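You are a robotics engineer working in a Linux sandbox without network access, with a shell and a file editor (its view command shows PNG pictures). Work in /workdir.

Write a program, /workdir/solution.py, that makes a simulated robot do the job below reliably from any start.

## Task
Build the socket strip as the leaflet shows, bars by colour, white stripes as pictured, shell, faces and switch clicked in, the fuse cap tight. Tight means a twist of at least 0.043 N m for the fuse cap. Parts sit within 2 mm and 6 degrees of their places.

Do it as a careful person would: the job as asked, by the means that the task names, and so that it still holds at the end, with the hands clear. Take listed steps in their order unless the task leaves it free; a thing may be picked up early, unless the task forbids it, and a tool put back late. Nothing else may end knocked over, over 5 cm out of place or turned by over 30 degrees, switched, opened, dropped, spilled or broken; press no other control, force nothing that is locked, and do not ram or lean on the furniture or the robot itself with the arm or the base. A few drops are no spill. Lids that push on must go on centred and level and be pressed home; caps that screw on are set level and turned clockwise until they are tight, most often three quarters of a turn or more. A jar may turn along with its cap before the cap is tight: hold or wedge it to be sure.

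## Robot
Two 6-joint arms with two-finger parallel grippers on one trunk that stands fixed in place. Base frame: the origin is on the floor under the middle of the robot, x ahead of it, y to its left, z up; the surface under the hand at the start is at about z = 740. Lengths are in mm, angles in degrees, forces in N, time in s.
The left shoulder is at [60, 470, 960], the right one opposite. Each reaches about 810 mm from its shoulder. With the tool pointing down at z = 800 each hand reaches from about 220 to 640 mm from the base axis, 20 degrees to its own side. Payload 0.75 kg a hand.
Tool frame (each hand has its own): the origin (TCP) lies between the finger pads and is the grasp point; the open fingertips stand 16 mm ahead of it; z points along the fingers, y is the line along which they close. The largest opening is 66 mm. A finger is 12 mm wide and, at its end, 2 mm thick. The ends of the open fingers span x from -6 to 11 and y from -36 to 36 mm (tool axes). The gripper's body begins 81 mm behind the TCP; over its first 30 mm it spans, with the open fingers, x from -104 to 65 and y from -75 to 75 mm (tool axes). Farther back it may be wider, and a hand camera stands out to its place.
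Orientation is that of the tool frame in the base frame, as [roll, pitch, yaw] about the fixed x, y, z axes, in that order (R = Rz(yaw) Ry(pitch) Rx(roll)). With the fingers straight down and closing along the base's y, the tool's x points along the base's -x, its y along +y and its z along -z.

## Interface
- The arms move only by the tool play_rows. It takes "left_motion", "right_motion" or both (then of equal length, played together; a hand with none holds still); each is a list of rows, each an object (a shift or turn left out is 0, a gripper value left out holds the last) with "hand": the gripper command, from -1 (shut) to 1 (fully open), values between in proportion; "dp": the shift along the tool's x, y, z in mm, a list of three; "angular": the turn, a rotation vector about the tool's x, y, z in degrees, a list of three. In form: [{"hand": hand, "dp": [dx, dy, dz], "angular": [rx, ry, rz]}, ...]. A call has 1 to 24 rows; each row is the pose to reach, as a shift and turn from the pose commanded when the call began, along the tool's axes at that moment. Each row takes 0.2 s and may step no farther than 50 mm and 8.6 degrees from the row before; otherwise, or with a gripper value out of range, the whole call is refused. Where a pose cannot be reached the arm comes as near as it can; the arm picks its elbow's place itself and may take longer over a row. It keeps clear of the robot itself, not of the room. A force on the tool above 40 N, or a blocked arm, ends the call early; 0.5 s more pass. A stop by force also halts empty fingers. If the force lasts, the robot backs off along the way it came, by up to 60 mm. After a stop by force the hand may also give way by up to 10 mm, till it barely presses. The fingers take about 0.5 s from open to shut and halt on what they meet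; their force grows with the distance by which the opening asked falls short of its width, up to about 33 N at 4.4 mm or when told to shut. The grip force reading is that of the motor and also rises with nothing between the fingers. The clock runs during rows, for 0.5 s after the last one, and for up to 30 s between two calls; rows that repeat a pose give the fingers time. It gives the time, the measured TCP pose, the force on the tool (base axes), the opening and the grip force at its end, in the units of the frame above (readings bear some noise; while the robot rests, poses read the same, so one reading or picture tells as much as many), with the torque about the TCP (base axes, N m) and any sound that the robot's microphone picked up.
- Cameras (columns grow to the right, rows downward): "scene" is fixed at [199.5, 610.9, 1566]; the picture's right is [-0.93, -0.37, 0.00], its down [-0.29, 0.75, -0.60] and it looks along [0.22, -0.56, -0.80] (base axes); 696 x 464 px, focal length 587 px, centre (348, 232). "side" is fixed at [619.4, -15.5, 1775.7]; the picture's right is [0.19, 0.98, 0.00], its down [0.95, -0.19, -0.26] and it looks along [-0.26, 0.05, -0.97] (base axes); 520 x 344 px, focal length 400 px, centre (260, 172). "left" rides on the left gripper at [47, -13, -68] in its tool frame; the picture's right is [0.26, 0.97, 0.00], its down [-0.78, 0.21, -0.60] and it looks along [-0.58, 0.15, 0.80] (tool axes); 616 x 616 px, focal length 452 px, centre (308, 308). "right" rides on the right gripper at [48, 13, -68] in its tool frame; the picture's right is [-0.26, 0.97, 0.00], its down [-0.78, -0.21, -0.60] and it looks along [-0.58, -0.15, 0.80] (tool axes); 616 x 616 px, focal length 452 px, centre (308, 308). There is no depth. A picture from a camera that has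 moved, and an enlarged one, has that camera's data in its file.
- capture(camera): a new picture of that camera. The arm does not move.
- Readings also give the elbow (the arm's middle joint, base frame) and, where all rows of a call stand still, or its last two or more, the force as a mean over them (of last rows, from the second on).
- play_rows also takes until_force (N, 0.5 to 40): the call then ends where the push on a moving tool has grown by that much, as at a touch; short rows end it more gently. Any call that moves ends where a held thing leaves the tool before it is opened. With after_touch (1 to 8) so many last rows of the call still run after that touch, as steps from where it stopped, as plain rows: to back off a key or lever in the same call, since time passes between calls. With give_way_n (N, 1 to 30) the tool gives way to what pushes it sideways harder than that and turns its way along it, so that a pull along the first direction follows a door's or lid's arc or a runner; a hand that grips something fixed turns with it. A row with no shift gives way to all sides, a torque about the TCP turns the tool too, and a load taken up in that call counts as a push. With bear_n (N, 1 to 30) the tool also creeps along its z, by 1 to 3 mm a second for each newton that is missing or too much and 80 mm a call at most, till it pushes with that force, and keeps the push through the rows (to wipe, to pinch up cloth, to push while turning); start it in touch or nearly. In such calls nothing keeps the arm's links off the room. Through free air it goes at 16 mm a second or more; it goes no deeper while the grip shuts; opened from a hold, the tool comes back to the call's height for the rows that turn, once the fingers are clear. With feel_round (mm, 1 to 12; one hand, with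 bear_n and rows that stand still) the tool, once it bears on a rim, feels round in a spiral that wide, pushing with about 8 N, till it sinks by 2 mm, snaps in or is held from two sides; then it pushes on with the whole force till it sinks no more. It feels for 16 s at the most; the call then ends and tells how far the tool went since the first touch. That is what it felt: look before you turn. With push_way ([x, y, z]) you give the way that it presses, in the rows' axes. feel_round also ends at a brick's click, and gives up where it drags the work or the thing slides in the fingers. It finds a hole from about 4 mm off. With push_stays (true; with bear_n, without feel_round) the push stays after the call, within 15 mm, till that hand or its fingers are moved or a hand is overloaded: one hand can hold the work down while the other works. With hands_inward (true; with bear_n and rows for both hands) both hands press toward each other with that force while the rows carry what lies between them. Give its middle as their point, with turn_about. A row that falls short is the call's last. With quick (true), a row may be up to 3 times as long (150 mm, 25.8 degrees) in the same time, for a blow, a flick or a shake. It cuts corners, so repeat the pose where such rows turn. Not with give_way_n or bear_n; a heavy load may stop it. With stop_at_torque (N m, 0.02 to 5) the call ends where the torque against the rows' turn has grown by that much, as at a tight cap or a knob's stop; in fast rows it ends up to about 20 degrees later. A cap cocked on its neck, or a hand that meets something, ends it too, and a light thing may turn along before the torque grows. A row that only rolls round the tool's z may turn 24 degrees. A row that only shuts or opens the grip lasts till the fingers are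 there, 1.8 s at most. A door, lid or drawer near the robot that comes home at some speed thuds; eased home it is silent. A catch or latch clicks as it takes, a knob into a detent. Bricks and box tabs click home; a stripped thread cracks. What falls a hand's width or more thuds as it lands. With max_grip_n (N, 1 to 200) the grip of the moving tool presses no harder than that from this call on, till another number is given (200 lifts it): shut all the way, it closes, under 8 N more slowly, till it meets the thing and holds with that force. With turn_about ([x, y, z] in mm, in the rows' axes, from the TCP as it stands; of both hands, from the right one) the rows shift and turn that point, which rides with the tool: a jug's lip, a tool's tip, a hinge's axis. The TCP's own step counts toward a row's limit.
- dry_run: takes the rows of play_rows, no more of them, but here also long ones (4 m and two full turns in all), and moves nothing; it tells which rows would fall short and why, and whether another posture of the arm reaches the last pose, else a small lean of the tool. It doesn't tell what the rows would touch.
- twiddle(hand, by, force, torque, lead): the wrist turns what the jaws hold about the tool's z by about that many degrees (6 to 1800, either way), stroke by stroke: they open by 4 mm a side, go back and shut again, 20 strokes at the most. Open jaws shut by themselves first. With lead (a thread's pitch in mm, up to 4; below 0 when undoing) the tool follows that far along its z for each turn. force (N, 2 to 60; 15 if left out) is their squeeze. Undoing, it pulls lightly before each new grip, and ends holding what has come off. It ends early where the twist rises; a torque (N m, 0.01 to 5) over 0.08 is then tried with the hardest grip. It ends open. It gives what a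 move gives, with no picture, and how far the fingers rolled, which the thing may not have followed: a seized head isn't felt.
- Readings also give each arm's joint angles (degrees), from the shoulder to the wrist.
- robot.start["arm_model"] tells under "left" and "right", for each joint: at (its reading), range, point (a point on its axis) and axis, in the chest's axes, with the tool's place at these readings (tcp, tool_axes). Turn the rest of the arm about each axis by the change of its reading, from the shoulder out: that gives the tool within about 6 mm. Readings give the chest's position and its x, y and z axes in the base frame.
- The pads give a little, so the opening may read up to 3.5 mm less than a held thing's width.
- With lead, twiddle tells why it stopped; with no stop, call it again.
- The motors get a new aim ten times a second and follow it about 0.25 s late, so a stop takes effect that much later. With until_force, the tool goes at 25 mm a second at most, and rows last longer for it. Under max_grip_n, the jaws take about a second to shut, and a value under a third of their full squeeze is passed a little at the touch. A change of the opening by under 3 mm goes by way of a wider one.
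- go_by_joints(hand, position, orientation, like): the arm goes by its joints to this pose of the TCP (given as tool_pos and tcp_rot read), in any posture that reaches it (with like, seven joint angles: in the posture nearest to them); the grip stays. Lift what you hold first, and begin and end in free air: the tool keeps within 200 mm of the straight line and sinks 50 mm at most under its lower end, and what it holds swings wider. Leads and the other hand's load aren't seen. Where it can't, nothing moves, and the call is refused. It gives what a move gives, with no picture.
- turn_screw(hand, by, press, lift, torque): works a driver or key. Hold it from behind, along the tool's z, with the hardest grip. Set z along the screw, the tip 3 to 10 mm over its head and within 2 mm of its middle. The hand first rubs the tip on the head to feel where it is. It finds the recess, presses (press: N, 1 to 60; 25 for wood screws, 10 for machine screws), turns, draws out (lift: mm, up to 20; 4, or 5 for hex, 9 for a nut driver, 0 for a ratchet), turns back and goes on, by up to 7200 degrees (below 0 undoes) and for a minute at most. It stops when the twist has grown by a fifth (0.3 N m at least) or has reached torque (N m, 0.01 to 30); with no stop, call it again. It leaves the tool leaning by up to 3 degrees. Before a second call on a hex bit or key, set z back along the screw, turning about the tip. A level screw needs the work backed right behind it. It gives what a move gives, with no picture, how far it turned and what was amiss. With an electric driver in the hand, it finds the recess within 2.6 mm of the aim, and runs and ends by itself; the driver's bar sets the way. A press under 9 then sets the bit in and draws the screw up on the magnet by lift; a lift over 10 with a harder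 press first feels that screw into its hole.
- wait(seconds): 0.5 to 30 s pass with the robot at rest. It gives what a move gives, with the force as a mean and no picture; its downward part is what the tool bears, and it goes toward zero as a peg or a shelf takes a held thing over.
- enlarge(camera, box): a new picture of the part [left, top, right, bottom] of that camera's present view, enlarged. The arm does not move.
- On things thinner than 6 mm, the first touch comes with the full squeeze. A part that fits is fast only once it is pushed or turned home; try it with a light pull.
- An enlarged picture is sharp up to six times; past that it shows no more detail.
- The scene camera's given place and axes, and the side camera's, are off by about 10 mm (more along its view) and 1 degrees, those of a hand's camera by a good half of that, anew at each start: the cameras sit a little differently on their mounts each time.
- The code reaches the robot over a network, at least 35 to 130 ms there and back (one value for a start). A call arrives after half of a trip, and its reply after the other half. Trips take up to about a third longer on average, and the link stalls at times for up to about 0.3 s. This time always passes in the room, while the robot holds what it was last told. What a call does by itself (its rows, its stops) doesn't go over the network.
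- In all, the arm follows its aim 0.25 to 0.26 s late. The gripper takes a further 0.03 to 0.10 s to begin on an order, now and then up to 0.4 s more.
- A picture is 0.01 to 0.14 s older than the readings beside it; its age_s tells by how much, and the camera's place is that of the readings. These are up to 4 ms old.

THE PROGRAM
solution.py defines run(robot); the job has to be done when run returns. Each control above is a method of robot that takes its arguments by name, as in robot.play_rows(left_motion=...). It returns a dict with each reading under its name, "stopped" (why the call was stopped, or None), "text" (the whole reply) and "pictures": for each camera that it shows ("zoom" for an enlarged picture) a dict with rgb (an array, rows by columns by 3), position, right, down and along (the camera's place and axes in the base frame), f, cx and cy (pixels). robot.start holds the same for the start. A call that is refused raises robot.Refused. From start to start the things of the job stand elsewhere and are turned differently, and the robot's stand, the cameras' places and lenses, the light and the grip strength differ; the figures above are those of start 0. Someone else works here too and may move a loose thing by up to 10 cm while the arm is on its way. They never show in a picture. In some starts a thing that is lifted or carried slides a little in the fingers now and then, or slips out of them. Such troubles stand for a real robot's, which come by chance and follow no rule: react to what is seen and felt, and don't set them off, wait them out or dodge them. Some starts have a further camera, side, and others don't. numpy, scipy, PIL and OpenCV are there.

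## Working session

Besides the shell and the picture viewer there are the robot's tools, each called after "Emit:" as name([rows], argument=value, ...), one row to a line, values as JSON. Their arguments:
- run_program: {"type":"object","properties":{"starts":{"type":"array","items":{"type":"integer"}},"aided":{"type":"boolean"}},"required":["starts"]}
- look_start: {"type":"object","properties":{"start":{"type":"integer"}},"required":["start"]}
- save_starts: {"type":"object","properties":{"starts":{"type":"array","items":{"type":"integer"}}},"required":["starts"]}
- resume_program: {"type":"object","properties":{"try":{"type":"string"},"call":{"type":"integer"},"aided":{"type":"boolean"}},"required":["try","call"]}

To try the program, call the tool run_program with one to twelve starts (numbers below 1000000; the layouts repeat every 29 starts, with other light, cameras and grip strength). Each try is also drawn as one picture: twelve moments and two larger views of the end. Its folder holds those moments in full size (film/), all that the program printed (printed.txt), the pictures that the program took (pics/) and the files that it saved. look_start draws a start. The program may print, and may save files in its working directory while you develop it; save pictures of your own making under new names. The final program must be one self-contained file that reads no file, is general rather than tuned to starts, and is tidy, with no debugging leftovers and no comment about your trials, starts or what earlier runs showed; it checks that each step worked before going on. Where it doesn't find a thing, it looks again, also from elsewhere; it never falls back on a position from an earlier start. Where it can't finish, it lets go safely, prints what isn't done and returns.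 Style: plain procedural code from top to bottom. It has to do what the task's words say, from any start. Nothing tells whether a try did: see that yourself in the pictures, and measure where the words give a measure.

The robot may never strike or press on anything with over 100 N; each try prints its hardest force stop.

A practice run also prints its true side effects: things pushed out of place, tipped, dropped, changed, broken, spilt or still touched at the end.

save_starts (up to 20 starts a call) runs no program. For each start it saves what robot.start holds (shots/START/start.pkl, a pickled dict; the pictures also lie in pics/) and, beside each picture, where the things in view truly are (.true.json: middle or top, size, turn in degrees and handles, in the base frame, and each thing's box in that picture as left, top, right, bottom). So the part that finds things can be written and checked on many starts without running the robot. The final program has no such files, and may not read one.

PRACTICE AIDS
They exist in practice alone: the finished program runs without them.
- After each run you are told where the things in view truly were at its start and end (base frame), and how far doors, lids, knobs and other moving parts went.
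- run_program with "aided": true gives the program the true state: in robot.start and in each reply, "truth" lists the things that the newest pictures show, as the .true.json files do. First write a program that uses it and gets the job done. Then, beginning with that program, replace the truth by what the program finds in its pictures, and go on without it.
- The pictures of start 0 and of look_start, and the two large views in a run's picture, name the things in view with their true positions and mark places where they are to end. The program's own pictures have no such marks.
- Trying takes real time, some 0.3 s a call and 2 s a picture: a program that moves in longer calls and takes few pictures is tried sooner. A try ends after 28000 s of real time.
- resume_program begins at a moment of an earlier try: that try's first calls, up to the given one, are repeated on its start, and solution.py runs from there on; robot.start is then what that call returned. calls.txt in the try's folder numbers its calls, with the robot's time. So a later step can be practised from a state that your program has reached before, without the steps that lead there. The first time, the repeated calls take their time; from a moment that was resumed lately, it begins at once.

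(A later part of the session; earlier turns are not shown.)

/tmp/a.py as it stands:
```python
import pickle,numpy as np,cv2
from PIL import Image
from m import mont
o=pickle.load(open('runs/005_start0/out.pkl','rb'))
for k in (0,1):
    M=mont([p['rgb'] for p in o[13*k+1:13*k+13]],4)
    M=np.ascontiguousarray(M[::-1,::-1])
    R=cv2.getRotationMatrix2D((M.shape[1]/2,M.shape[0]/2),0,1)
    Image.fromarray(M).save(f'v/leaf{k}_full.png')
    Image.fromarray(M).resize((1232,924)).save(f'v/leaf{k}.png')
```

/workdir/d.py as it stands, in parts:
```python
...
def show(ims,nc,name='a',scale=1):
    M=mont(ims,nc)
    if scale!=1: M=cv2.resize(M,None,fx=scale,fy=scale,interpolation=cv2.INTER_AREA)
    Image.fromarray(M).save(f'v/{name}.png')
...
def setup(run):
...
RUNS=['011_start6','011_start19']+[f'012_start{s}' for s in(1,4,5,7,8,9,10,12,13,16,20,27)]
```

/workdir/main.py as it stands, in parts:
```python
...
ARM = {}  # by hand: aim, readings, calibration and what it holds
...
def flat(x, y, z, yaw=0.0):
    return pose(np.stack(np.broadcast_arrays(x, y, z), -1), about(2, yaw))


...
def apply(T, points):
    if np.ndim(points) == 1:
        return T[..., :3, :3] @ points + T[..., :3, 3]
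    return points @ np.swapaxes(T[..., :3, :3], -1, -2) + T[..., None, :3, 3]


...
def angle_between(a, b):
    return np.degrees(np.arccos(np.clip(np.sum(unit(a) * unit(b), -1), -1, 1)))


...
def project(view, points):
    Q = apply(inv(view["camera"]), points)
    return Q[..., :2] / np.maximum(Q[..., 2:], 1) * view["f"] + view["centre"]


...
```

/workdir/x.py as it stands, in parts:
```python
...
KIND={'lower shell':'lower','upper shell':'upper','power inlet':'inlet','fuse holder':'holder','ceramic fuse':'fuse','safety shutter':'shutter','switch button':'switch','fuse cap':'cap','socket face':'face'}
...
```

```bash
cd /workdir; cat src/70_planning.py src/80_handling.py src/90_job.py
```

```text
# ---------------------------------------------------------------------------- planning


def all_round(z, width, cost=0):
    return [((0, 0, z), about(2, yaw) @ X, width, cost) for yaw in range(0, 180, 15)]


# The point between the pads, the closing axis, the part's width there, and a dislike.
GRIPS = {
    "lower": [((x, 0, 14), Y, 56, abs(x) / 30) for x in (0, -30, 30, -60, 60)],
    "strip": [((x, 0, 19), Y, 56, abs(x) / 30) for x in (0, -20, 20)],
    "upper": [((x, 0, 17), Y, 56, abs(x + 55) / 15) for x in (-55, -70, -40, -25)],
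    "bar": [((x, 0, 20), Y, 4.8, abs(x) / 25) for x in (0, -50, 50)],
    "inlet": [((4.5, 0, 20), Y, 25.9, 0), ((4.5, 0, 12), Y, 25.9, 0.3), ((0, 0, 20), X, 22, 1),
              ((0, 0, 12), X, 22, 1.3)],
    "holder": all_round(35, 16) + all_round(25, 16, 0.3),
    "shutter": [((0, 0, 11), Y, 5, 0), ((0, 0, 11), X, 15, 0.5), ((0, 0, 1.5), X, 22, 1),
                ((0, 0, 1.5), Y, 16, 1)],
    "face": [((0, 0, 13), Y, 46, 0), ((0, 0, 13), X, 46, 0)],
    "fuse": all_round(29, 6),
    "switch": all_round(19, 22) + all_round(6, 15.1, 0.5),
    "cap": all_round(11, 17.9) + all_round(7.5, 17.9, 0.3),
}
FOLD = {"lower": 1, "strip": 1, "upper": 1, "bar": 2, "inlet": 1, "holder": 4, "shutter": 2, "face": 1,
        "fuse": 24, "switch": 24, "cap": 24}
PICK_GAP, RELEASE_GAP = 4.0, 2.0
FIELD_LOW, FIELD_SIZE = np.array([150, -600]), np.array([700, 1200])


@lru_cache(None)
def grasps_of(kind):
    """All ways to hold a part: tool poses in its frame, widths, openings to come with, and costs."""
    poses, widths, costs = [], [], []
    angles = np.arange(0, 360, 7.5)
    for point, axis, width, cost in GRIPS[kind]:
        for closing in (axis, -axis):
            R = np.c_[np.cross(closing, -Z), closing, -Z] @ about(1, angles)
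            for depth in (5, 3, 1.5):
                poses.append(pose(point + R @ [-0.5 if kind == "cap" else -3.2, 0, depth - 16], R))
                widths.append(0 * angles + width)
                costs.append(0 * angles + cost + 0.3 * (5 - depth))
    poses, widths, costs = map(np.concatenate, (poses, widths, costs))
    free = np.ones(len(poses), bool)
    for shift in (Z + X, Z - X):
        points = apply(poses, hand_points(widths + 1.5)[:, :128] + shift)
        free &= ~inside(MODEL[kind]["shapes"], points).any(1)
    openings = np.minimum(np.ptp(hull_of(kind) @ poses[:, :3, 1].T, axis=0) + 2 * PICK_GAP, 66)
    return dict(pose=poses[free], width=widths[free], opening=openings[free], cost=costs[free],
                release=widths[free] + 2 * RELEASE_GAP)


def field_cells(points):
    cells = np.clip(np.round(points[..., :2] - FIELD_LOW).astype(int), 0, FIELD_SIZE - 1)
    return cells[..., 0], cells[..., 1]


def heights(without=()):
    """The height of everything on the table, widened by a little and by some more."""
    local = apply(inv(STATE["board"]), np.dstack([*np.indices(FIELD_SIZE) + FIELD_LOW[:, None, None],
                                                  np.zeros(FIELD_SIZE)]))
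    beyond = (abs(local[..., :2]) - MODEL["board"]["high"][:2]).max(2)
    field = np.where(beyond < 0, BOARD_Z, TABLE_Z + 1.5).astype(np.float32)
    for name, thing in THING.items():
        if name not in without and thing["pose"] is not None:
            points = apply(thing["pose"], skin_of(thing["kind"]))
            np.maximum.at(field, field_cells(points), points[:, 2].astype(np.float32))
    return [cv2.dilate(field, cv2.getStructuringElement(cv2.MORPH_ELLIPSE, (size, size)))
            for size in (3, 9)]


def reach_cost(hand, poses):
    """How awkward the arm stands at these poses; infinite where it cannot come down to them."""
    q = joints_for(hand, poses)
    tilt = angle_between(poses[..., :3, 2], -Z)
    cost = (tilt / 30) ** 2 + np.maximum(50 - q[..., 2], 0) / 15 + np.maximum(abs(q[..., 5]) - 140, 0) / 30
    good = within_range(q, 4) & within_range(joints_for(hand, moved(poses, 40 * Z))) & (tilt < 56)
    return np.where(good, cost, np.inf)


def room_cost(poses, widths, openings, fields):
    """How tight it is round the hand at these poses; infinite where it would touch."""
    points = np.concatenate([apply(poses, hand_points(openings)),
                             apply(poses, hand_points(widths)[:, :64])], 1)
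    cells = field_cells(points)
    back = 16 - np.r_[HAND_POINTS[:, 2], HAND_POINTS[:64, 2]]
    near, far = ((points[..., 2] - field[cells] - 0.05 * back).min(1) for field in fields)
    return np.where(near > 0.8, np.clip(2.5 - near, 0, 2) / 2 + np.clip(1 - far, 0, 3) / 2, np.inf)


def grasp_costs(hand, kind, places, stage, fields, chosen=None):
    """The cost of each grasp (columns) of the part at each of its places (rows)."""
    grasps, widths, openings = (grasps_of(kind)[key] for key in ("pose", "width", stage))
    cost = np.full((len(places), len(grasps)), np.inf)
    steep = places[:, 2, :3] @ grasps[:, :3, 2].T < -0.55
    i, j = np.nonzero(steep if chosen is None else steep & chosen)
    poses = places[i] @ grasps[j]
    value = reach_cost(hand, poses) + (poses[:, 2, 1] / 0.35) ** 2
    for part in np.array_split(np.flatnonzero(np.isfinite(value)), len(value) // 3000 + 1):
        value[part] += room_cost(poses[part], widths[j[part]], openings[j[part]], fields) if fields else 0
    cost[i, j] = value
    return cost


def alike_seats(kind, seat):
    return seat @ flat(0, 0, 0, np.arange(FOLD[kind]) * 360 / FOLD[kind])


def best_of(total, hand, places):
    i, j = np.unravel_index(total.argmin(), total.shape)
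    return dict(cost=total[i, j], hand=hand, grasp=j, place=places[i])


def cheapest(plans):
    return min(plans, key=lambda plan: plan["cost"])


def pick_costs(hand, name, fields):
    thing = THING[name]
    cost = grasp_costs(hand, thing["kind"], thing["pose"][None], "opening", fields)[0]
    return cost + grasps_of(thing["kind"])["cost"] + 1.5 * thing.get("failed", {}).get(hand, 0)


def seat_costs(hand, kind, seats, fields):
    """The cap needs an upright tool, since the wrist has to turn it."""
    upright = grasps_of(kind)["pose"][:, 2, 2] < -0.999 if kind == "cap" else None
    return grasp_costs(hand, kind, THING["lower"]["pose"] @ seats, "release", fields, upright)


def direct_plan(name, seat):
    """The best hand and grasp that take the part straight to its seat in the strip."""
    kind, fields = THING[name]["kind"], heights([name])
    seats = alike_seats(kind, seat)
    return cheapest(best_of(pick_costs(hand, name, fields) + seat_costs(hand, kind, seats, fields), hand, seats)
                    for hand in HANDS)


def free_room(fields):
    """For each cell, how far the bare board reaches round it."""
    return cv2.distanceTransform(np.uint8(fields[0] == BOARD_Z), cv2.DIST_L2, 5)


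def stretch(hand, points):
    """How far the points lie beyond the easy reach of an upright tool."""
    return np.maximum(norm(points[..., :2] - shoulder(hand)[:2], axis=-1) - 560, 0) / 50


def free_spots(fields, radius):
    """Bare places on the board, for either hand and for both."""
    cells = np.mgrid[250:600:10, -350:350:10].reshape(2, -1).T
    room = free_room(fields)[field_cells(cells)] - radius
    left, right = (stretch(hand, cells) for hand in HANDS)
    crowding = np.where(room > 10, np.maximum(40 - room, 0) / 12, np.inf)
    spots = []
    for cost in (left + right, 3 * left + right, left + 3 * right) * 3:
        if np.isfinite(crowding).any():
            spots.append(cells[(cost + crowding).argmin()])
            crowding[norm(cells - spots[-1], axis=1) < 45] = np.inf
    if not spots:
        raise Trouble("the board has no free place")
    return np.array(spots)


def resting(kind, down, spots):
    """The part on the board at these spots, turned every way, with this side of it downward."""
    R = about(2, np.arange(0, 360, 15)) @ swing(down, -Z)
    low = (hull_of(kind) @ R[0, 2]).min()
    p = np.c_[spots, np.full(len(spots), BOARD_Z - low)][:, None] - R @ MODEL[kind]["mid"] * [1, 1, 0]
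    return pose(p, R).reshape(-1, 4, 4)


def tipping_angle(kind):
    skin = skin_of(kind)
    return np.degrees(np.arctan2(np.ptp(skin[skin[:, 2] < 1, :2], axis=0).min() / 2, skin[:, 2].mean()))


def stage_plan(name, seat):
    """A place to set the part down, the right way up or nearer to it, so that it can go in."""
    kind, fields = THING[name]["kind"], heights([name])
    spots, seats = free_spots(fields, radius_of(name)), alike_seats(kind, seat)
    last = {hand: seat_costs(hand, kind, seats, fields).min(0) + grasps_of(kind)["cost"] for hand in HANDS}
    first = {hand: pick_costs(hand, name, fields) for hand in HANDS}

    def onward(down):
        return np.min([(grasp_costs(hand, kind, resting(kind, down, spots), "opening", fields, few(last[hand]))
                        + last[hand]).min(1) for hand in HANDS], 0)

    down = -THING[name]["pose"][2, :3]
    tilt, side = angle_between(down, -Z), unit(down * [1, 1, 0] + 1e-6 * X)
    options, upright = [], onward(-Z)
    for share in (0, 0.3, 0.6):
        lean = share * tipping_angle(kind)
        if lean <= tilt and kind != "fuse":
            options.append((rotation(lean * np.cross(side, Z)) @ -Z, upright + 6 * share))
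    if tilt > 50:
        options.append((down, onward(down) + 2))
        options += [(rotation(lean * np.cross(about(2, turn) @ side, Z)) @ -Z, np.full(len(upright), lean / 4))
                    for lean in (90, 105) for turn in (0, 90, 180, 270) if lean < tilt - 25]
    plans = [dict(cost=np.inf)]
    for lowest, later in options:
        places = resting(kind, lowest, spots)
        for hand in HANDS:
            total = grasp_costs(hand, kind, places, "release", fields, few(first[hand]))
            plans.append(best_of(total + first[hand] + later[:, None], hand, places))
    return cheapest(plans)


def few(costs, count=150):
    """The cheapest ones."""
    return np.isfinite(costs) & (costs <= np.sort(costs)[:count][-1])


def strip_plan(steps):
    """A place for the strip from which these steps are easier; its cost is the change in effort."""
    fields = heights(["lower"] + [name for name, thing in THING.items() if thing.get("seat") is not None])
    strip = THING["lower"]
    x, y, yaw = np.mgrid[270:540:10, -200:260:15, -180:180:15].reshape(3, -1)
    places = np.r_[strip["pose"][None], flat(x, y, BOARD_Z, yaw + yaw_of(strip["pose"]))]
    room = free_room(fields)[field_cells(apply(places, spread(204, 15) * 102 * X))].min(1) - 28
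    effort = np.where(room > 14, np.maximum(28 - room, 0) / 7, np.inf) + np.r_[0, abs(yaw) / 60]
    effort[0] = 0
    for name, (seat, _) in steps.items():
        far = {hand: stretch(hand, (places @ seat)[:, :3, 3]) ** 2 for hand in HANDS}
        if name == "cap":
            far = {hand: 20 * far[hand] for hand in HANDS}
        effort += np.min([far[hand] + min(stretch(hand, middle_of(name)) ** 2 / 3, 3) for hand in HANDS], 0)
    best = np.argsort(effort)[:300]
    plans = []
    for hand in HANDS:
        first = pick_costs(hand, "lower", fields)
        total = grasp_costs(hand, strip["kind"], places[best], "release", fields, few(first))
        plans.append(best_of((total + first) / 2 + (effort[best] - effort[0])[:, None], hand, places[best]))
    return cheapest(plans)


# ---------------------------------------------------------------------------- handling


def middle_of(name):
    return apply(THING[name]["pose"], MODEL[THING[name]["kind"]]["mid"])


def radius_of(name):
    model = MODEL[THING[name]["kind"]]
    return norm(model["high"] - model["low"]) / 2


def screens_for(name):
    """The things that may hide a part of this one."""
    return [(thing["kind"], thing["pose"]) for other, thing in THING.items()
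            if other != name and thing["pose"] is not None
            and norm(middle_of(other) - middle_of(name)) < radius_of(other) + radius_of(name) + 30]


def set_pose(name, T):
    """Sets a thing's pose. What is seated in the lower shell goes with it."""
    THING[name]["pose"] = T
    for thing in THING.values():
        if thing.get("seat") is not None:
            thing["pose"] = THING["lower"]["pose"] @ thing["seat"]


def refit(name, views, prior, stages=WIDE, least=0.25, guesses=()):
    """Fits a known thing anew, from where it is thought to be. Tells whether it was seen."""
    thing = THING[name]
    model, screens = MODEL[thing["kind"]], screens_for(name)
    T, score, firmness = best_fit(views, model, [thing["pose"], *guesses], prior, stages=stages,
                                  screens=screens, expected=thing["pose"])
    note(name, views[0], T, score, firmness)
    if score > least:
        set_pose(name, T)
    return score > least


def look_at_strip(hand):
    if not refit("lower", [snap(hand)], belief([3, 3, 0.3], [0.2, 0.2, 1.5]), least=0.4):
        raise Trouble("the strip is not where it was")


def look_in_hand(hand):
    """Finds how the part sits between the fingers."""
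    arm = ARM[hand]
    name, T = arm["held"], tool(hand)
    if abs(arm["width"] - arm["held_width"]) > 3:
        raise Trouble("the %s slipped from the fingers" % name)
    THING[name]["pose"] = T @ arm["grip"]
    view = snap(hand, middle_of(name), radius_of(name) + 8)
    if not refit(name, [view], belief([2, 0.3, 1.5], [0.5, 3, 0.7], T[:3, :3]), NARROW, 0.15):
        raise Trouble("the %s does not sit in the fingers as it should" % name)
    arm["grip"] = inv(T) @ THING[name]["pose"]


def rise(hand, height, grip=None):
    return follow(hand, straight(hand, tool(hand), moved(tool(hand), height * Z), 5), grip)


def pick(name, hand, index):
    arm, thing = ARM[hand], THING[name]
    grasp, width, opening, release = (grasps_of(thing["kind"])[key][index]
                                      for key in ("pose", "width", "opening", "release"))
    bring(hand, moved(thing["pose"] @ grasp, 38 * Z), 66)
    view = snap(hand, middle_of(name), radius_of(name) + 15)
    if not refit(name, [view], belief([3, 3, 0.4], [1, 1, 4]), least=0.2):
        raise Trouble("the %s is not where it was" % name)
    goal = thing["pose"] @ grasp
    depth = apply(thing["pose"], hull_of(thing["kind"]))[:, 2].max() - apply(goal, 16 * Z)[2]
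    for _ in range(3):
        settle(hand, moved(goal, (depth + 5) * Z), 1.3, opening)
        follow(hand, straight(hand, tool(hand), goal, 2.5))
        say("   at grasp", error_at(hand, goal))
        if norm(error_at(hand, goal)) < 2.5:
            break
        rise(hand, depth + 5)
    else:
        raise Trouble("the fingers do not get round the %s" % name)
    set_grip(hand, 0)
    say("   closed", arm["width"], width, error_at(hand, goal))
    arm.update(held=name, grip=inv(tool(hand)) @ thing["pose"], held_width=width - 1, release=release)
    if abs(arm["width"] - arm["held_width"]) > 2.5:
        raise Trouble("the fingers did not close on the %s" % name)
    if not rise(hand, 30):
        raise Trouble("the %s slipped from the fingers" % name)


def let_go(hand):
    relax(hand)
    set_grip(hand, ARM[hand]["release"])
    ARM[hand]["held"] = None
    rise(hand, 35)
    set_grip(hand, 66)


def wiggle(hand, radius):
    """Leads the tool once round a small circle, with a slight twist."""
    aim = pose_at(hand, ARM[hand]["aim"])
    steps = [[*radius * about(2, a)[:, 0], 0, 0, 0.2 * radius * np.sin(np.radians(2 * a))]
             for a in 40 * radius + np.arange(0, 420, 60)]
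    play(hand, [joints_at(hand, nudged(aim, np.array(step), aim[:3, 3])) for step in steps + [[0] * 6]])


def peck(hand, goal, entry, point, tries):
    """Touches down lightly at the mouth of the seat, again and again, until the part sinks in."""
    settle(hand, moved(goal, (entry + 3) * Z), 1.0, point=point)
    shift = np.zeros(3)
    for k in range(tries):
        target = 0.3 * np.sqrt(k) * about(2, 137.5 * k)[:, 0]
        descend(hand, moved(goal, shift + target + (entry - 4.5) * Z), 10)
        error = error_at(hand, goal, point)
        say("   peck", error @ THING["lower"]["pose"][:3, :3], force(hand))
        if error[2] < max(entry - 2.5, 1.2):
            break
        shift -= 0.35 * (error - target) * [1, 1, 0]
    return shift + target, error[2] < max(entry - 2.5, 1.2)


def sink(hand, goal, point, depth=0.0):
    """Lowers the part step by step, wiggling where it catches. Tells whether it got that deep."""
    radii = [2.5, 3.5, 4.5, 5.5, 6.5]
    for _ in range(20):
        height = error_at(hand, goal, point)[2]
        follow(hand, straight(hand, tool(hand), moved(goal, max(height - 5, depth - 3.5) * Z), 2.5))
        say("   sink", error_at(hand, goal, point) @ THING["lower"]["pose"][:3, :3], force(hand))
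        if error_at(hand, goal, point)[2] < depth + 1.2:
            return True
        if error_at(hand, goal, point)[2] > height - 1.5:
            if not radii:
                break
            wiggle(hand, radii.pop(0))
    return False


def click_home(hand, point):
    for newtons in (12, 20, 28):
        clicked = press(hand, point, newtons)
        say("   press", newtons, clicked, tool(hand)[:3, 3], force(hand))
        if clicked:
            return True
    return False


def stand_off(hand, goal, entry):
    """A pose over the seat from which the strip shows best past the fingers and the part."""
    arm, strip = ARM[hand], THING["lower"]
    view = dict(snap_blank(hand))
    options = []
    for shift in [0 * X] + [65 * about(2, a)[:, 0] for a in range(0, 360, 45)]:
        T = moved(goal, shift + (entry + 45) * Z)
        if within_range(joints_for(hand, T), 2):
            view["camera"] = T @ mount(hand)
            held = [(THING[arm["held"]]["kind"], T @ arm["grip"])]
            normal = edges_in_view(view, MODEL[strip["kind"]], strip["pose"], held)[2]
            options.append((np.linalg.eigvalsh(normal.T @ normal)[0] - norm(shift) / 10, T))
    return max(options, key=lambda option: option[0])[1]


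def set_down(hand, place):
    arm = ARM[hand]
    name = arm["held"]
    travel(hand, moved(place @ inv(arm["grip"]), 35 * Z))
    look_in_hand(hand)
    goal = place @ inv(arm["grip"])
    settle(hand, moved(goal, 5 * Z), 2)
    follow(hand, straight(hand, tool(hand), moved(goal, -1.5 * Z), 2.5))
    set_pose(name, place)
    let_go(hand)


def carry(name, plan):
    """Moves a thing to another place on the board, and looks how it has come to lie."""
    say("carry", name, plan["hand"], round(plan["cost"], 1), plan["place"][:3, 3], yaw_of(plan["place"]).round(), "tilt", angle_between(plan["place"][2, :3], Z).round())
    pick(name, plan["hand"], plan["grasp"])
    set_down(plan["hand"], plan["place"])
    if name == "lower":
        look_at_strip(plan["hand"])
    elif plan["place"][2, 2] < 0.999:
        find_again(name)


def insert(hand, seat, entry):
    """Puts the held part into its seat and lets go."""
    arm = ARM[hand]
    name = arm["held"]
    kind = THING[name]["kind"]
    for _ in range(3):
        travel(hand, stand_off(hand, THING["lower"]["pose"] @ seat @ inv(arm["grip"]), entry))
        look_in_hand(hand)
        look_at_strip(hand)
        goal = THING["lower"]["pose"] @ seat @ inv(arm["grip"])
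        point = apply(arm["grip"], np.array([FUSE_X, 0, 10]) * (kind == "upper"))
        follow(hand, straight(hand, tool(hand), moved(goal, (entry + 30) * Z), 15))
        shift, entered = peck(hand, goal, entry, point, 20 if kind in ("upper", "fuse") else 8)
        if (entered or kind not in ("upper", "fuse")) and sink(hand, moved(goal, shift), point):
            break
        rise(hand, entry + 15)
    else:
        raise Trouble("the %s does not go in" % name)
    if kind in ("upper", "face", "switch"):
        click_home(hand, 16 * Z)
    let_go(hand)
    THING[name]["seat"] = seat
    if kind == "upper":
        THING["lower"]["kind"] = "strip"
        for other in [other for other in THING if THING[other].get("seat") is not None and other != "holder"]:
            del THING[other]
    look_at_strip(hand)


# ---------------------------------------------------------------------------- the job

# For each part its seat in the lower shell, and how far above that it meets the seat's mouth.
INNER_STEPS = {
    **{colour + " bar": (flat(45, y, 3), 7) for colour, y in GROOVES_Y.items()},
    "inlet": (flat(-118.6, 0, 3), 19),
    "holder": (flat(FUSE_X, 0, 3), 7),
    "upper": (flat(0, 0, 16), 21.7),
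}
OUTER_STEPS = {
    **{"shutter %d" % i: (flat(x, 0, 29.3), 2.7) for i, x in enumerate(SOCKETS_X)},
    **{"face %d" % i: (flat(x, 0, 32), 7) for i, x in enumerate(SOCKETS_X)},
    "fuse": (flat(FUSE_X, 0, 24), 24),
    "switch": (flat(SWITCH_X, 0, 27), 12),
    "cap": (flat(FUSE_X, 0, 44), 4),
}


def put_in(name, seat, entry):
    """Takes a part to its seat, by way of other places if it cannot go there at once."""
    for _ in range(8):
        try:
            plan = direct_plan(name, seat)
            say(name, "direct", plan["hand"], round(plan["cost"], 1), "t", STATE["reply"]["time_s"])
            if plan["cost"] > 6 and THING[name]["kind"] not in ("bar", "upper"):
                staging = stage_plan(name, seat)
                if staging["cost"] + 2 < plan["cost"]:
                    carry(name, staging)
                    continue
            if np.isinf(plan["cost"]):
                break
            pick(name, plan["hand"], plan["grasp"])
            return insert(plan["hand"], plan["place"], entry)
        except Trouble as trouble:
            print("Trying again:", trouble)
            recover(name)
    raise Trouble("the %s could not be put in" % name)


def place_strip(steps):
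    plan = strip_plan(steps)
    say("strip plan", plan["cost"])
    if plan["cost"] < -3:
        carry("lower", plan)
```

```bash
cd /workdir; cat x.py d.py b.py a.py m.py solution.py ov.py
```

```text
# development helpers
import sys; sys.path.insert(0,'/workdir')
from main import *
import main, pickle, time
np.set_printoptions(precision=1,suppress=True,linewidth=200)
N=[0]
def note(name,view,T,score,firmness):
    th=THING[name]; m=MODEL[th['kind']]; before=th['pose']; im=view['rgb'].copy()
    for u in edges_in_view(view,m,T,screens_for(name))[1]: cv2.circle(im,(int(u[0]*8),int(u[1]*8)),5,(255,0,255),-1,cv2.LINE_AA,3)
    N[0]+=1; cv2.imwrite(f'n{N[0]:03d}_{name}.jpg'.replace(' ','_'),im[...,::-1])
    sd=np.sqrt(np.diag(inv(firmness+belief(50,50))))
    print(f'  [{N[0]}] {sys._getframe(2).f_code.co_name} {name} {score:.2f}',apply(T,m['mid'])-apply(before,m['mid']),turn_of(T@inv(before)),'sd',sd[:3])
main.say=print
main.note=note
KIND={'lower shell':'lower','upper shell':'upper','power inlet':'inlet','fuse holder':'holder','ceramic fuse':'fuse','safety shutter':'shutter','switch button':'switch','fuse cap':'cap','socket face':'face'}
def from_truth(TR,L):
    tl=[t for t in TR if t['name']=='lower shell'][0]
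    W=L['lower']@inv(flat(*tl['centre'][:2],751,tl['yaw'])); STATE['board']=L['board']; STATE['W']=W
    for t in TR:
        kind='bar' if 'bar' in t['name'] else KIND.get(t['name'])
        if not kind: continue
        name=t['name'].split()[0]+' bar' if kind=='bar' else kind
        if kind in('shutter','face'): name+=' %d'%sum(x['kind']==kind for x in THING.values())
        THING[name]=dict(kind=kind,pose=L.get(kind,W@flat(*t['centre'][:2],t['foot_top_z'][0],t['yaw'])),tilt=t['tilt'])
    THING['rack']=dict(kind='rack',pose=moved(THING['green bar']['pose'],-2*Z)); THING['block']=dict(kind='block',pose=moved(THING['fuse']['pose'],-2*Z))
def dump(tag):
    pickle.dump((ARM,THING,{k:v for k,v in STATE.items() if k not in('robot','reply','lens')}),open(f'state_{tag}.pkl','wb')); print('dump',tag,'t',STATE['reply']['time_s'])
def restore(robot,path):
    a,t,s=pickle.load(open(path,'rb')); ARM.update(a); THING.update(t); STATE.update(s); STATE['robot']=robot; take_in(robot.start)
SEAT={**{c+' bar':(flat(45,y,3),7) for c,y in GROOVES_Y.items()},'inlet':(flat(-118.6,0,3),19),'holder':(flat(-82,0,3),7),'upper':(flat(0,0,16),21.7),**{f'shutter {i}':(flat(u,0,29.3),2.7) for i,u in enumerate(SOCKETS_X)},**{f'face {i}':(flat(u,0,32),7) for i,u in enumerate(SOCKETS_X)},'fuse':(flat(-82,0,24),24),'switch':(flat(-52,0,27),12),'cap':(flat(-82,0,44),4)}
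def force(h): return np.array(STATE['reply'][h+'_wrist_force'])
def sound(): return [l for l in STATE['reply']['text'].split('\n') if 'sound' in l.lower() or 'click' in l.lower()]
def tell(robot,h,names):
    r=robot.capture(camera='scene'); W=STATE['W']
    lo=[t for t in r['truth'] if t['name']=='lower shell']
    for t in r['truth']:
        if any(n in t['name'] for n in names): print('   truth',t['name'],t['centre'],t['yaw'],t['tilt'],t.get('foot_top_z'))
LOG=[]
_play=main.play
def play(hand,aims,grip=None,**o):
    r=_play(hand,aims,grip,**o)
    LOG.append(dict(hand=hand,aim=np.array(aims[-1]),q=ARM[hand]['q'].copy(),F=np.array(r[hand+'_wrist_force']),M=np.array(r[hand+'_wrist_torque']),stopped=r['stopped'],o=o))
    s=short(r)
    if s: print('      *',s)
    return r
main.play=play
def short(r): return ' | '.join(l for l in r['text'].split('\n') if l and not any(l.startswith(k) for k in('left_','right_','chest','time_s','left joints','right joints','stops so far')))[:260]
main.force=force

def find_again(name):
    r=STATE['robot'].capture(camera='scene'); th=THING[name]
    c=[t for t in r['truth'] if (name.split()[0] in t['name'] if th['kind']=='bar' else KIND.get(t['name'])==th['kind'])]
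    t=min(c,key=lambda t:norm(apply(STATE['W'],np.array(t['centre']))-middle_of(name))); print('   truth',t)
    assert t['tilt']<5
    set_pose(name,STATE['W']@flat(*t['centre'][:2],t['foot_top_z'][0],t['yaw']))
def recover(name):
    h=STATE['active']; assert ARM[h]['width']<2 or not ARM[h]['held']
    ARM[h]['held']=None; rise(h,40,66); park(h); find_again(name)
main.find_again=find_again; main.recover=recover
from main import *
import main, pickle, glob, json, time
from m import mont
from PIL import Image
np.set_printoptions(precision=2,suppress=True,linewidth=170)
def load(run):
    d=pickle.load(open(glob.glob(f'runs/{run}/out.pkl')[0],'rb'))
    for h in HANDS: ARM[h]=dict(errors=np.zeros(15),given_mount=d['mount'][h],way=np.zeros(6),trail=np.zeros((2,6)),held=None,width=66)
    THING.clear()
    for v in d['V']: v['rgb']=cv2.imdecode(v.pop('jpg'),1); update_view(v)
    return d
def draw(view,model,T,im=None,col=(255,0,255),screens=()):
    im=view['rgb'].copy() if im is None else im
    for u in edges_in_view(view,MODEL[model] if isinstance(model,str) else model,T,screens)[1]: cv2.circle(im,(int(u[0]*8),int(u[1]*8)),5,col,-1,cv2.LINE_AA,3)
    return im
def show(ims,nc,name='a',scale=1):
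    M=mont(ims,nc)
    if scale!=1: M=cv2.resize(M,None,fx=scale,fy=scale,interpolation=cv2.INTER_AREA)
    Image.fromarray(M).save(f'v/{name}.png')
def truth(s):
    th={}
    for f in glob.glob(f'shots/{s%29}/pics/*.true.json'):
        for t in json.load(open(f))['things']: th[(t['name'],tuple(t['centre']))]=t
    return list(th.values())
def setup(run):
    d=load(run)
    for h in HANDS: ARM[h]['errors']=d['errors'][h]
    for v in d['V']: update_view(v)
    STATE['board']=d['L']['board']
    for k in('lower','upper'): THING[k]=dict(kind=k,pose=d['L'][k])
    d['S']=[v for v in d['V'] if v['name']=='survey']; balance_white(d['S'])
    tl=[t for t in d['truth'] if t['name']=='lower shell'][0]; d['W']=d['L']['lower']@inv(flat(*tl['centre'][:2],751,tl['yaw']))
    return d
RUNS=['011_start6','011_start19']+[f'012_start{s}' for s in(1,4,5,7,8,9,10,12,13,16,20,27)]
from d import *
import sys
from x import KIND
np.set_printoptions(precision=2,suppress=True,linewidth=170)
main.say=lambda *a: None
only=sys.argv[1].split(','); bad=[]; rng=np.random.default_rng(0); t0=time.time(); n=0
for run in RUNS[int(sys.argv[2])::int(sys.argv[3])]:
    d=setup(run); G={}
    for v in d['V']:
        if v['name']!='survey' and KIND.get(v['name']) in only: G.setdefault(tuple(v['truth']['centre']),[]).append(v)
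    for c,vs in G.items():
        t=vs[0]['truth']; k=KIND[t['name']]; c=apply(d['W'],np.array(c)); kinds=[a for a in PAINT if PAINT[a]==PAINT[k]]
        f=recognise(vs,np.r_[c[:2]+rng.normal(0,2,2),755],kinds); n+=1
        if not f: print(run,k,'none'); continue
        kk=max(f,key=lambda a:f[a][0]); m,T=f[kk]; e=apply(T,MODEL[kk]['mid'])-c; tilt=angle_between(T[:3,2],Z); per=360/FOLD[k]
        dy=(yaw_of(inv(d['W'])@T)-t['yaw']+per/2)%per-per/2 if FOLD[k]<24 and t['tilt']<60 else 0
        ok=kk==k and norm(e)<2.5 and abs(tilt-t['tilt'])<5 and abs(dy)<5
        if not ok or t['tilt']>60: print('ok ' if ok else 'BAD',run,k,kk,{a:round(b[0],2) for a,b in f.items()},e,'tilt',round(tilt),t['tilt'],'dyaw',round(dy))
        if not ok or (k=='inlet' and t['tilt']>60):
            for v in (vs+vs)[:3]:
                im=draw(v,kk,T,(255*(v['rgb']/255)**.7).astype(np.uint8)); P=patch_at(v,PAINT[k],np.r_[c[:2],755],50 if k=='face' else 36); cv2.drawContours(im,cv2.findContours(np.uint8(P),0,1)[0],-1,(0,255,0),1)
                im=cv2.resize(im[100:516,100:516],(265,265),interpolation=cv2.INTER_AREA); cv2.putText(im,run,(2,12),0,.45,(255,255,0),1); bad.append(im)
print(n,'parts',time.time()-t0)
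if bad: show(bad[:24],6,sys.argv[4])
from x import *
import d,time
def setup(s):
    dd=pickle.load(open('runs/015_start9/state_survey.pkl','rb')); ARM.update(dd[0]); THING.clear()
    TR=d.truth(s); tl=[t for t in TR if t['name']=='lower shell'][0]; fu=[t for t in TR if 'fuse'in t['name'] and 'cer' in t['name']][0]
    L={'lower':flat(*tl['centre'][:2],751,tl['yaw']),'board':flat(fu['centre'][0]+122,fu['centre'][1]+170,751,-90)}
    from_truth(TR,L)
if __name__=='__main__':
  for s,names in((0,['face 0','face 1','face 2']),(10,['shutter 2','face 2']),(8,['shutter 1']),(20,['brown bar','green bar','blue bar'])):
    setup(s); print(s,'lower',THING['lower']['pose'][:2,3],'upper',THING['upper']['pose'][:2,3],yaw_of(THING['upper']['pose']),STATE['board'][:2,3])
    for n in names:
        f=heights([n]); th=THING[n]; G=grasps_of(th['kind'])
        print('  ',n,th['pose'][:3,3],yaw_of(th['pose']),len(G['pose']),[(h,np.isfinite(pick_costs(h,n,None)).sum(),np.isfinite(pick_costs(h,n,f)).sum()) for h in HANDS])
  G=grasps_of('face'); print(sorted(set(np.round(angle_between(G['pose'][:,:3,2],-Z),1))))
import pickle,sys
import numpy as np, cv2
from PIL import Image
def mont(ims,nc):
    h=max(i.shape[0] for i in ims); w=max(i.shape[1] for i in ims)
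    nr=(len(ims)+nc-1)//nc
    M=np.zeros((nr*h,nc*w,3),np.uint8)
    for k,i in enumerate(ims):
        M[k//nc*h:k//nc*h+i.shape[0],k%nc*w:k%nc*w+i.shape[1]]=i
    return M
if __name__=='__main__':
    ims=[]
    for s in range(0,29):
        d=pickle.load(open(f'shots/{s}/start.pkl','rb'))
        ims.append(d['pictures']['side']['rgb'])
    Image.fromarray(mont(ims[:12],3)).save('v/side1.png')
    Image.fromarray(mont(ims[12:24],3)).save('v/side2.png')
    ims=[]
    for s in range(0,6):
        d=pickle.load(open(f'shots/{s}/start.pkl','rb'))
        ims.append(d['pictures']['scene']['rgb'])
    Image.fromarray(mont(ims,2)).save('v/scene1.png')
import sys; sys.path.insert(0,'/workdir')
from x import *
def run(robot):
    begin(robot); L=calibrate_by(survey_views('left')+survey_views('right')); from_truth(robot.start['truth'],L); dump('survey')
    place_strip(INNER_STEPS)
    for name,step in INNER_STEPS.items(): put_in(name,*step)
    dump('upper')
    place_strip(OUTER_STEPS); dump('moved')
    for name,step in list(OUTER_STEPS.items())[:6]: put_in(name,*step)
    dump('faces')
import sys,glob,cv2
from m import mont
run=sys.argv[1]; ids=[int(a) for a in sys.argv[3:]]; size=int(sys.argv[2])
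ims=[]
for i in ids:
    f=glob.glob(f'runs/{run}/n{i:03d}_*.jpg')[0]; im=cv2.resize(cv2.imread(f),(size,size),interpolation=cv2.INTER_AREA)
    cv2.putText(im,f.split('/')[-1][1:-4],(3,14),0,.5,(0,255,255),1,cv2.LINE_AA); ims.append(im)
cv2.imwrite('v/a.png',mont(ims,max(1,1600//size)))
```

View /workdir/v/a.png

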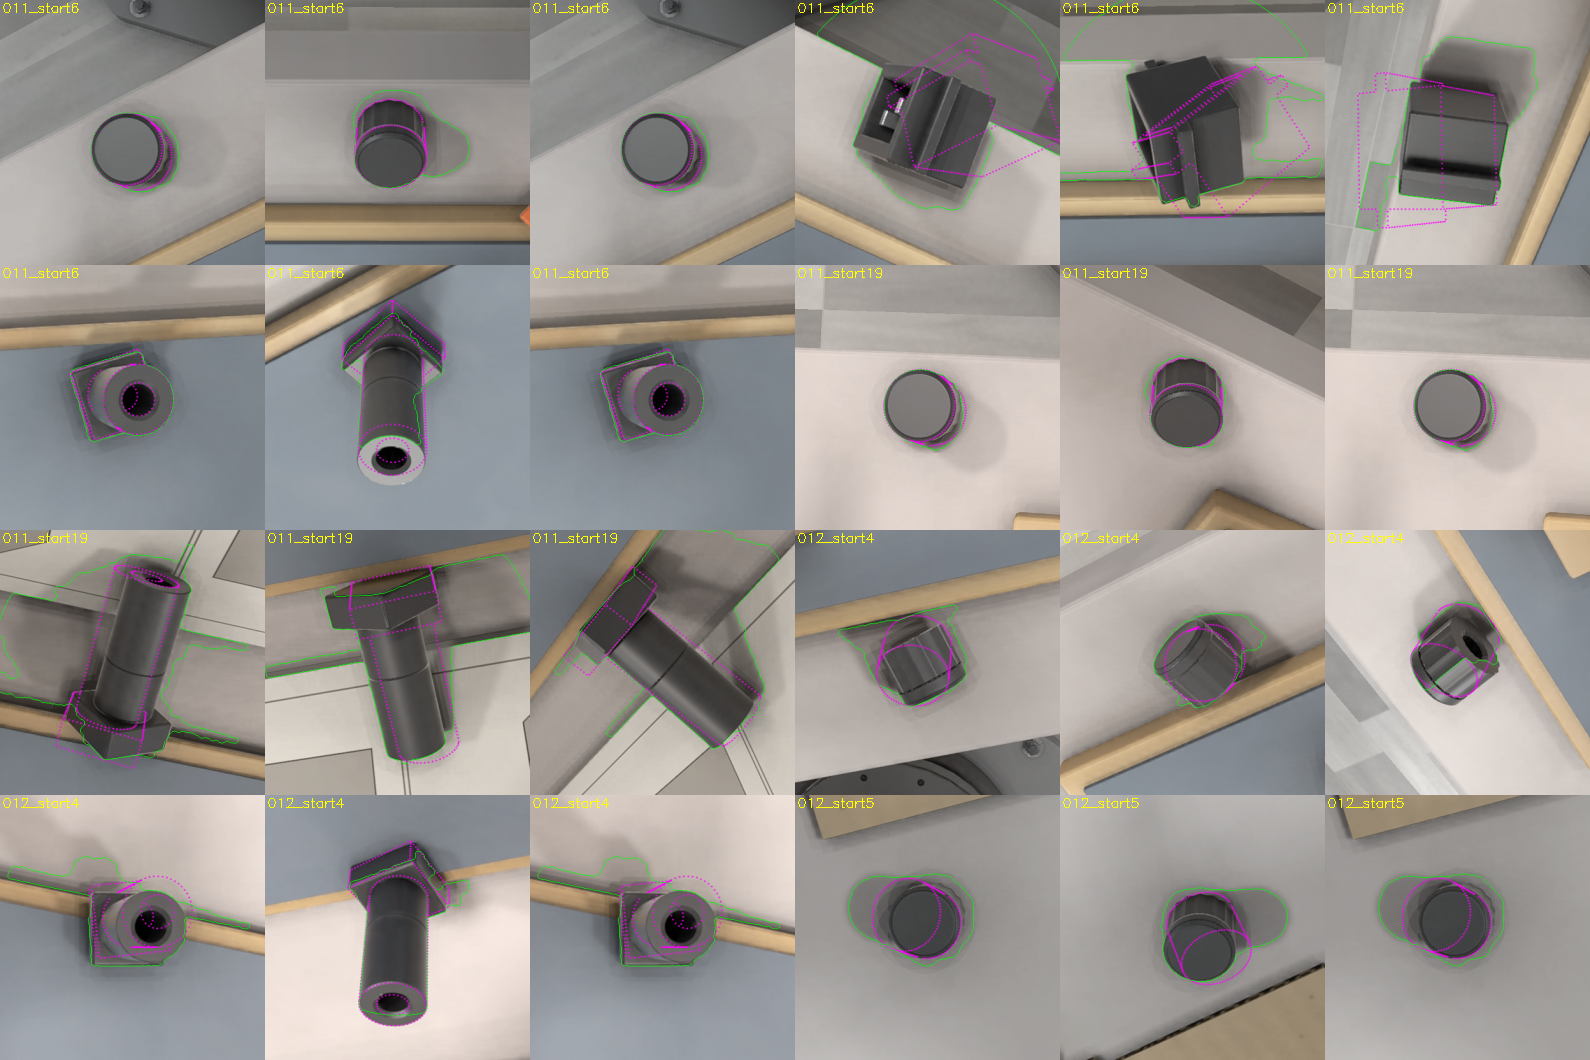

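View /workdir/v/b.png

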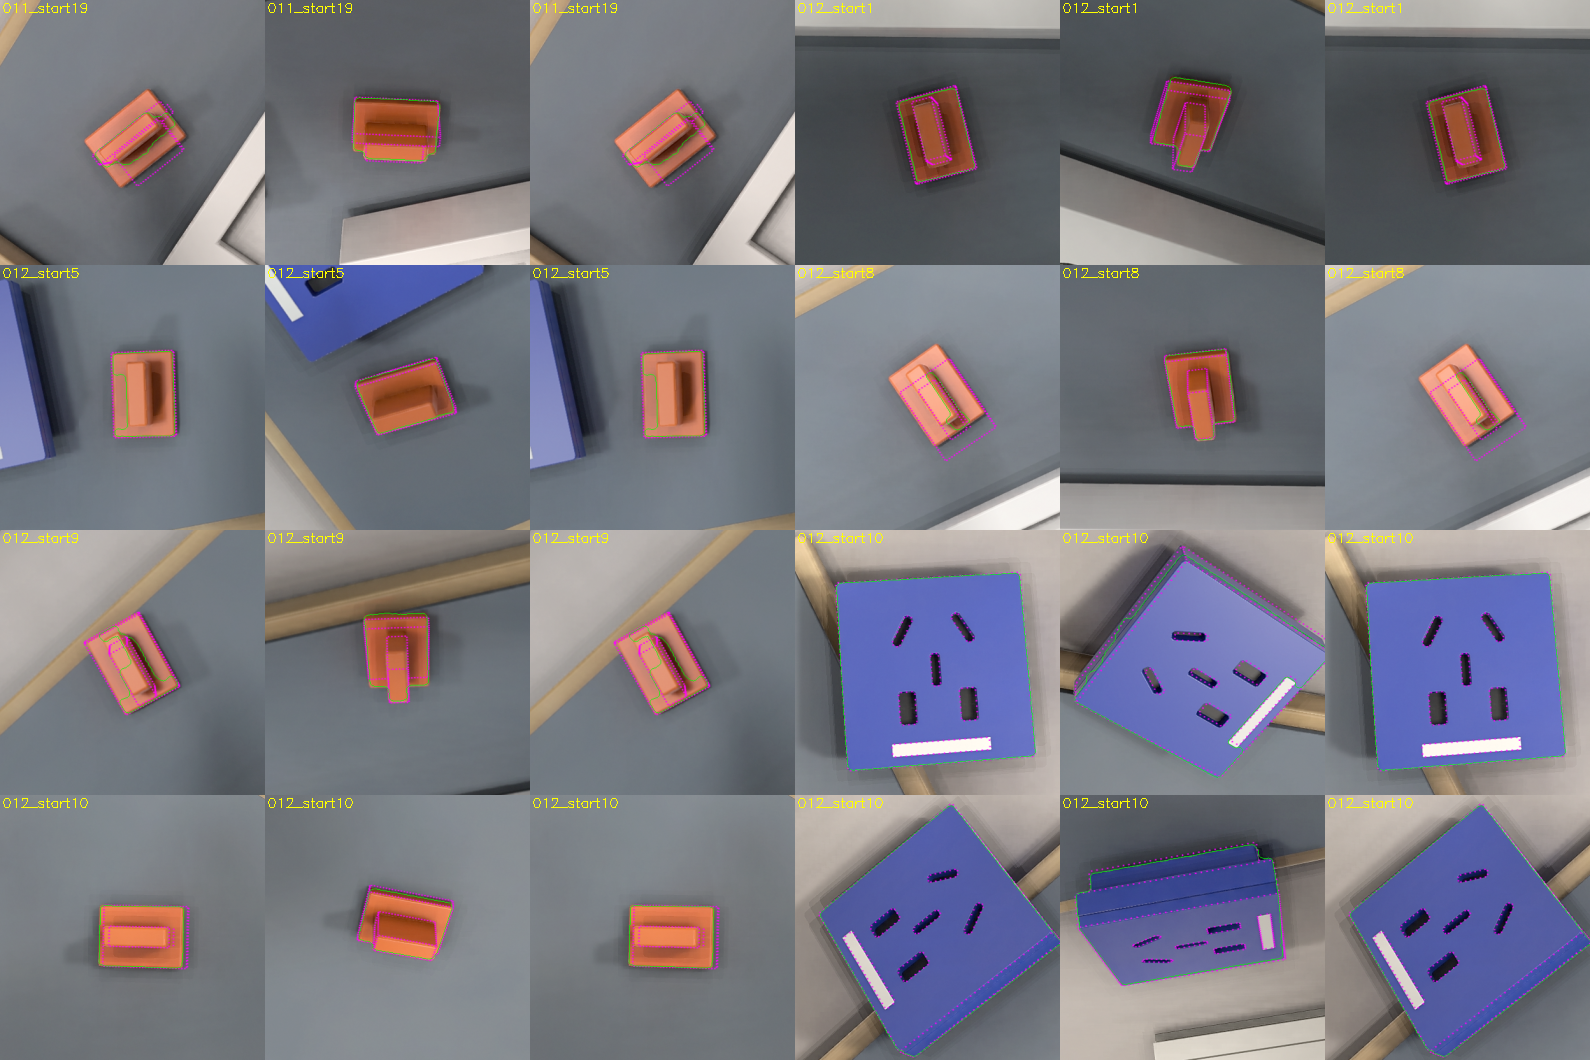

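```bash
cd /workdir; export OPENBLAS_NUM_THREADS=1; cat > c.py <<'E'
from d import *
from x import KIND
ims=[]; H={}
for run in RUNS:
    d=setup(run)
    for v in d['V']:
        if v['name']=='survey': continue
        k=KIND.get(v['name'],v['name']); c=apply(d['W'],np.array(v['truth']['centre'])); u=project(v,c).astype(int); s=v['f']/norm(c-v['camera'][:3,3])
        if k in('shutter','switch','face'):
            p=v['rgb'][max(u[1]-int(5*s),0):u[1]+int(5*s),max(u[0]-int(5*s),0):u[0]+int(5*s)]
            hsv=cv2.cvtColor(np.float32(p/ARM[v['hand']]['white']),cv2.COLOR_RGB2HSV).reshape(-1,3); hsv[:,0]=(hsv[:,0]+60)%360-60
            H.setdefault(k,[]).append(np.median(hsv,0))
        if k=='inlet' and len(ims)<24 and v['truth']['tilt']<100:
            T=d['W']@flat(0,0,0,v['truth']['yaw']); a=angle_between(-T[:3,0],v['camera'][:3,3]-c)
            if a<75 or v['truth']['tilt']>60:
                r=int(24*s); im=v['rgb'][max(u[1]-r,0):u[1]+r,max(u[0]-r,0):u[0]+r]; im=cv2.resize((255*(im/255)**.6).astype(np.uint8),(320,320)); cv2.putText(im,run,(2,12),0,.45,(255,255,0),1); ims.append(im)
    print(run,sorted({v['name'] for v in d['V']})[:0],v['rgb'].shape,round(s,1),end=' ')
print()
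for k,h in H.items(): print(k,np.percentile(h,[0,5,50,95,100],axis=0).T)
show(ims[:15],5)
E
python c.py; ls start0/pics; ls runs/012_start1 | head
```

```text
011_start6 [] (616, 616, 3) 6.1 011_start19 [] (616, 616, 3) 3.4 012_start1 [] (616, 616, 3) 6.2 012_start4 [] (616, 616, 3) 3.4 012_start5 [] (616, 616, 3) 3.4 012_start7 [] (616, 616, 3) 3.4 012_start8 [] (616, 616, 3) 3.4 012_start9 [] (616, 616, 3) 3.4 012_start10 [] (616, 616, 3) 6.2 012_start12 [] (616, 616, 3) 6.1 012_start13 [] (616, 616, 3) 3.4 012_start16 [] (616, 616, 3) 6.2 012_start20 [] (616, 616, 3) 3.4 012_start27 [] (616, 616, 3) 6.1 
shutter [[13.6 14.3 16.2 17.7 18.4]
 [ 0.5  0.6  0.8  0.9  0.9]
 [ 0.5  0.6  0.9  1.2  1.3]]
face [[231.8 232.  232.6 233.5 234.4]
 [  0.4   0.5   0.7   0.7   0.7]
 [  0.6   0.7   0.9   1.1   1.2]]
switch [[ -2.2  -0.3   1.9   3.  214.9]
 [  0.    0.3   0.7   0.8   0.8]
 [  0.2   0.2   0.8   1.1   1.3]]
000_left.json
000_left.png
000_right.json
000_right.png
000_scene.json
000_scene.png
000_side.json
000_side.png
calls.txt
film
film.png
out.pkl
pics
printed.txt
solution.py
```

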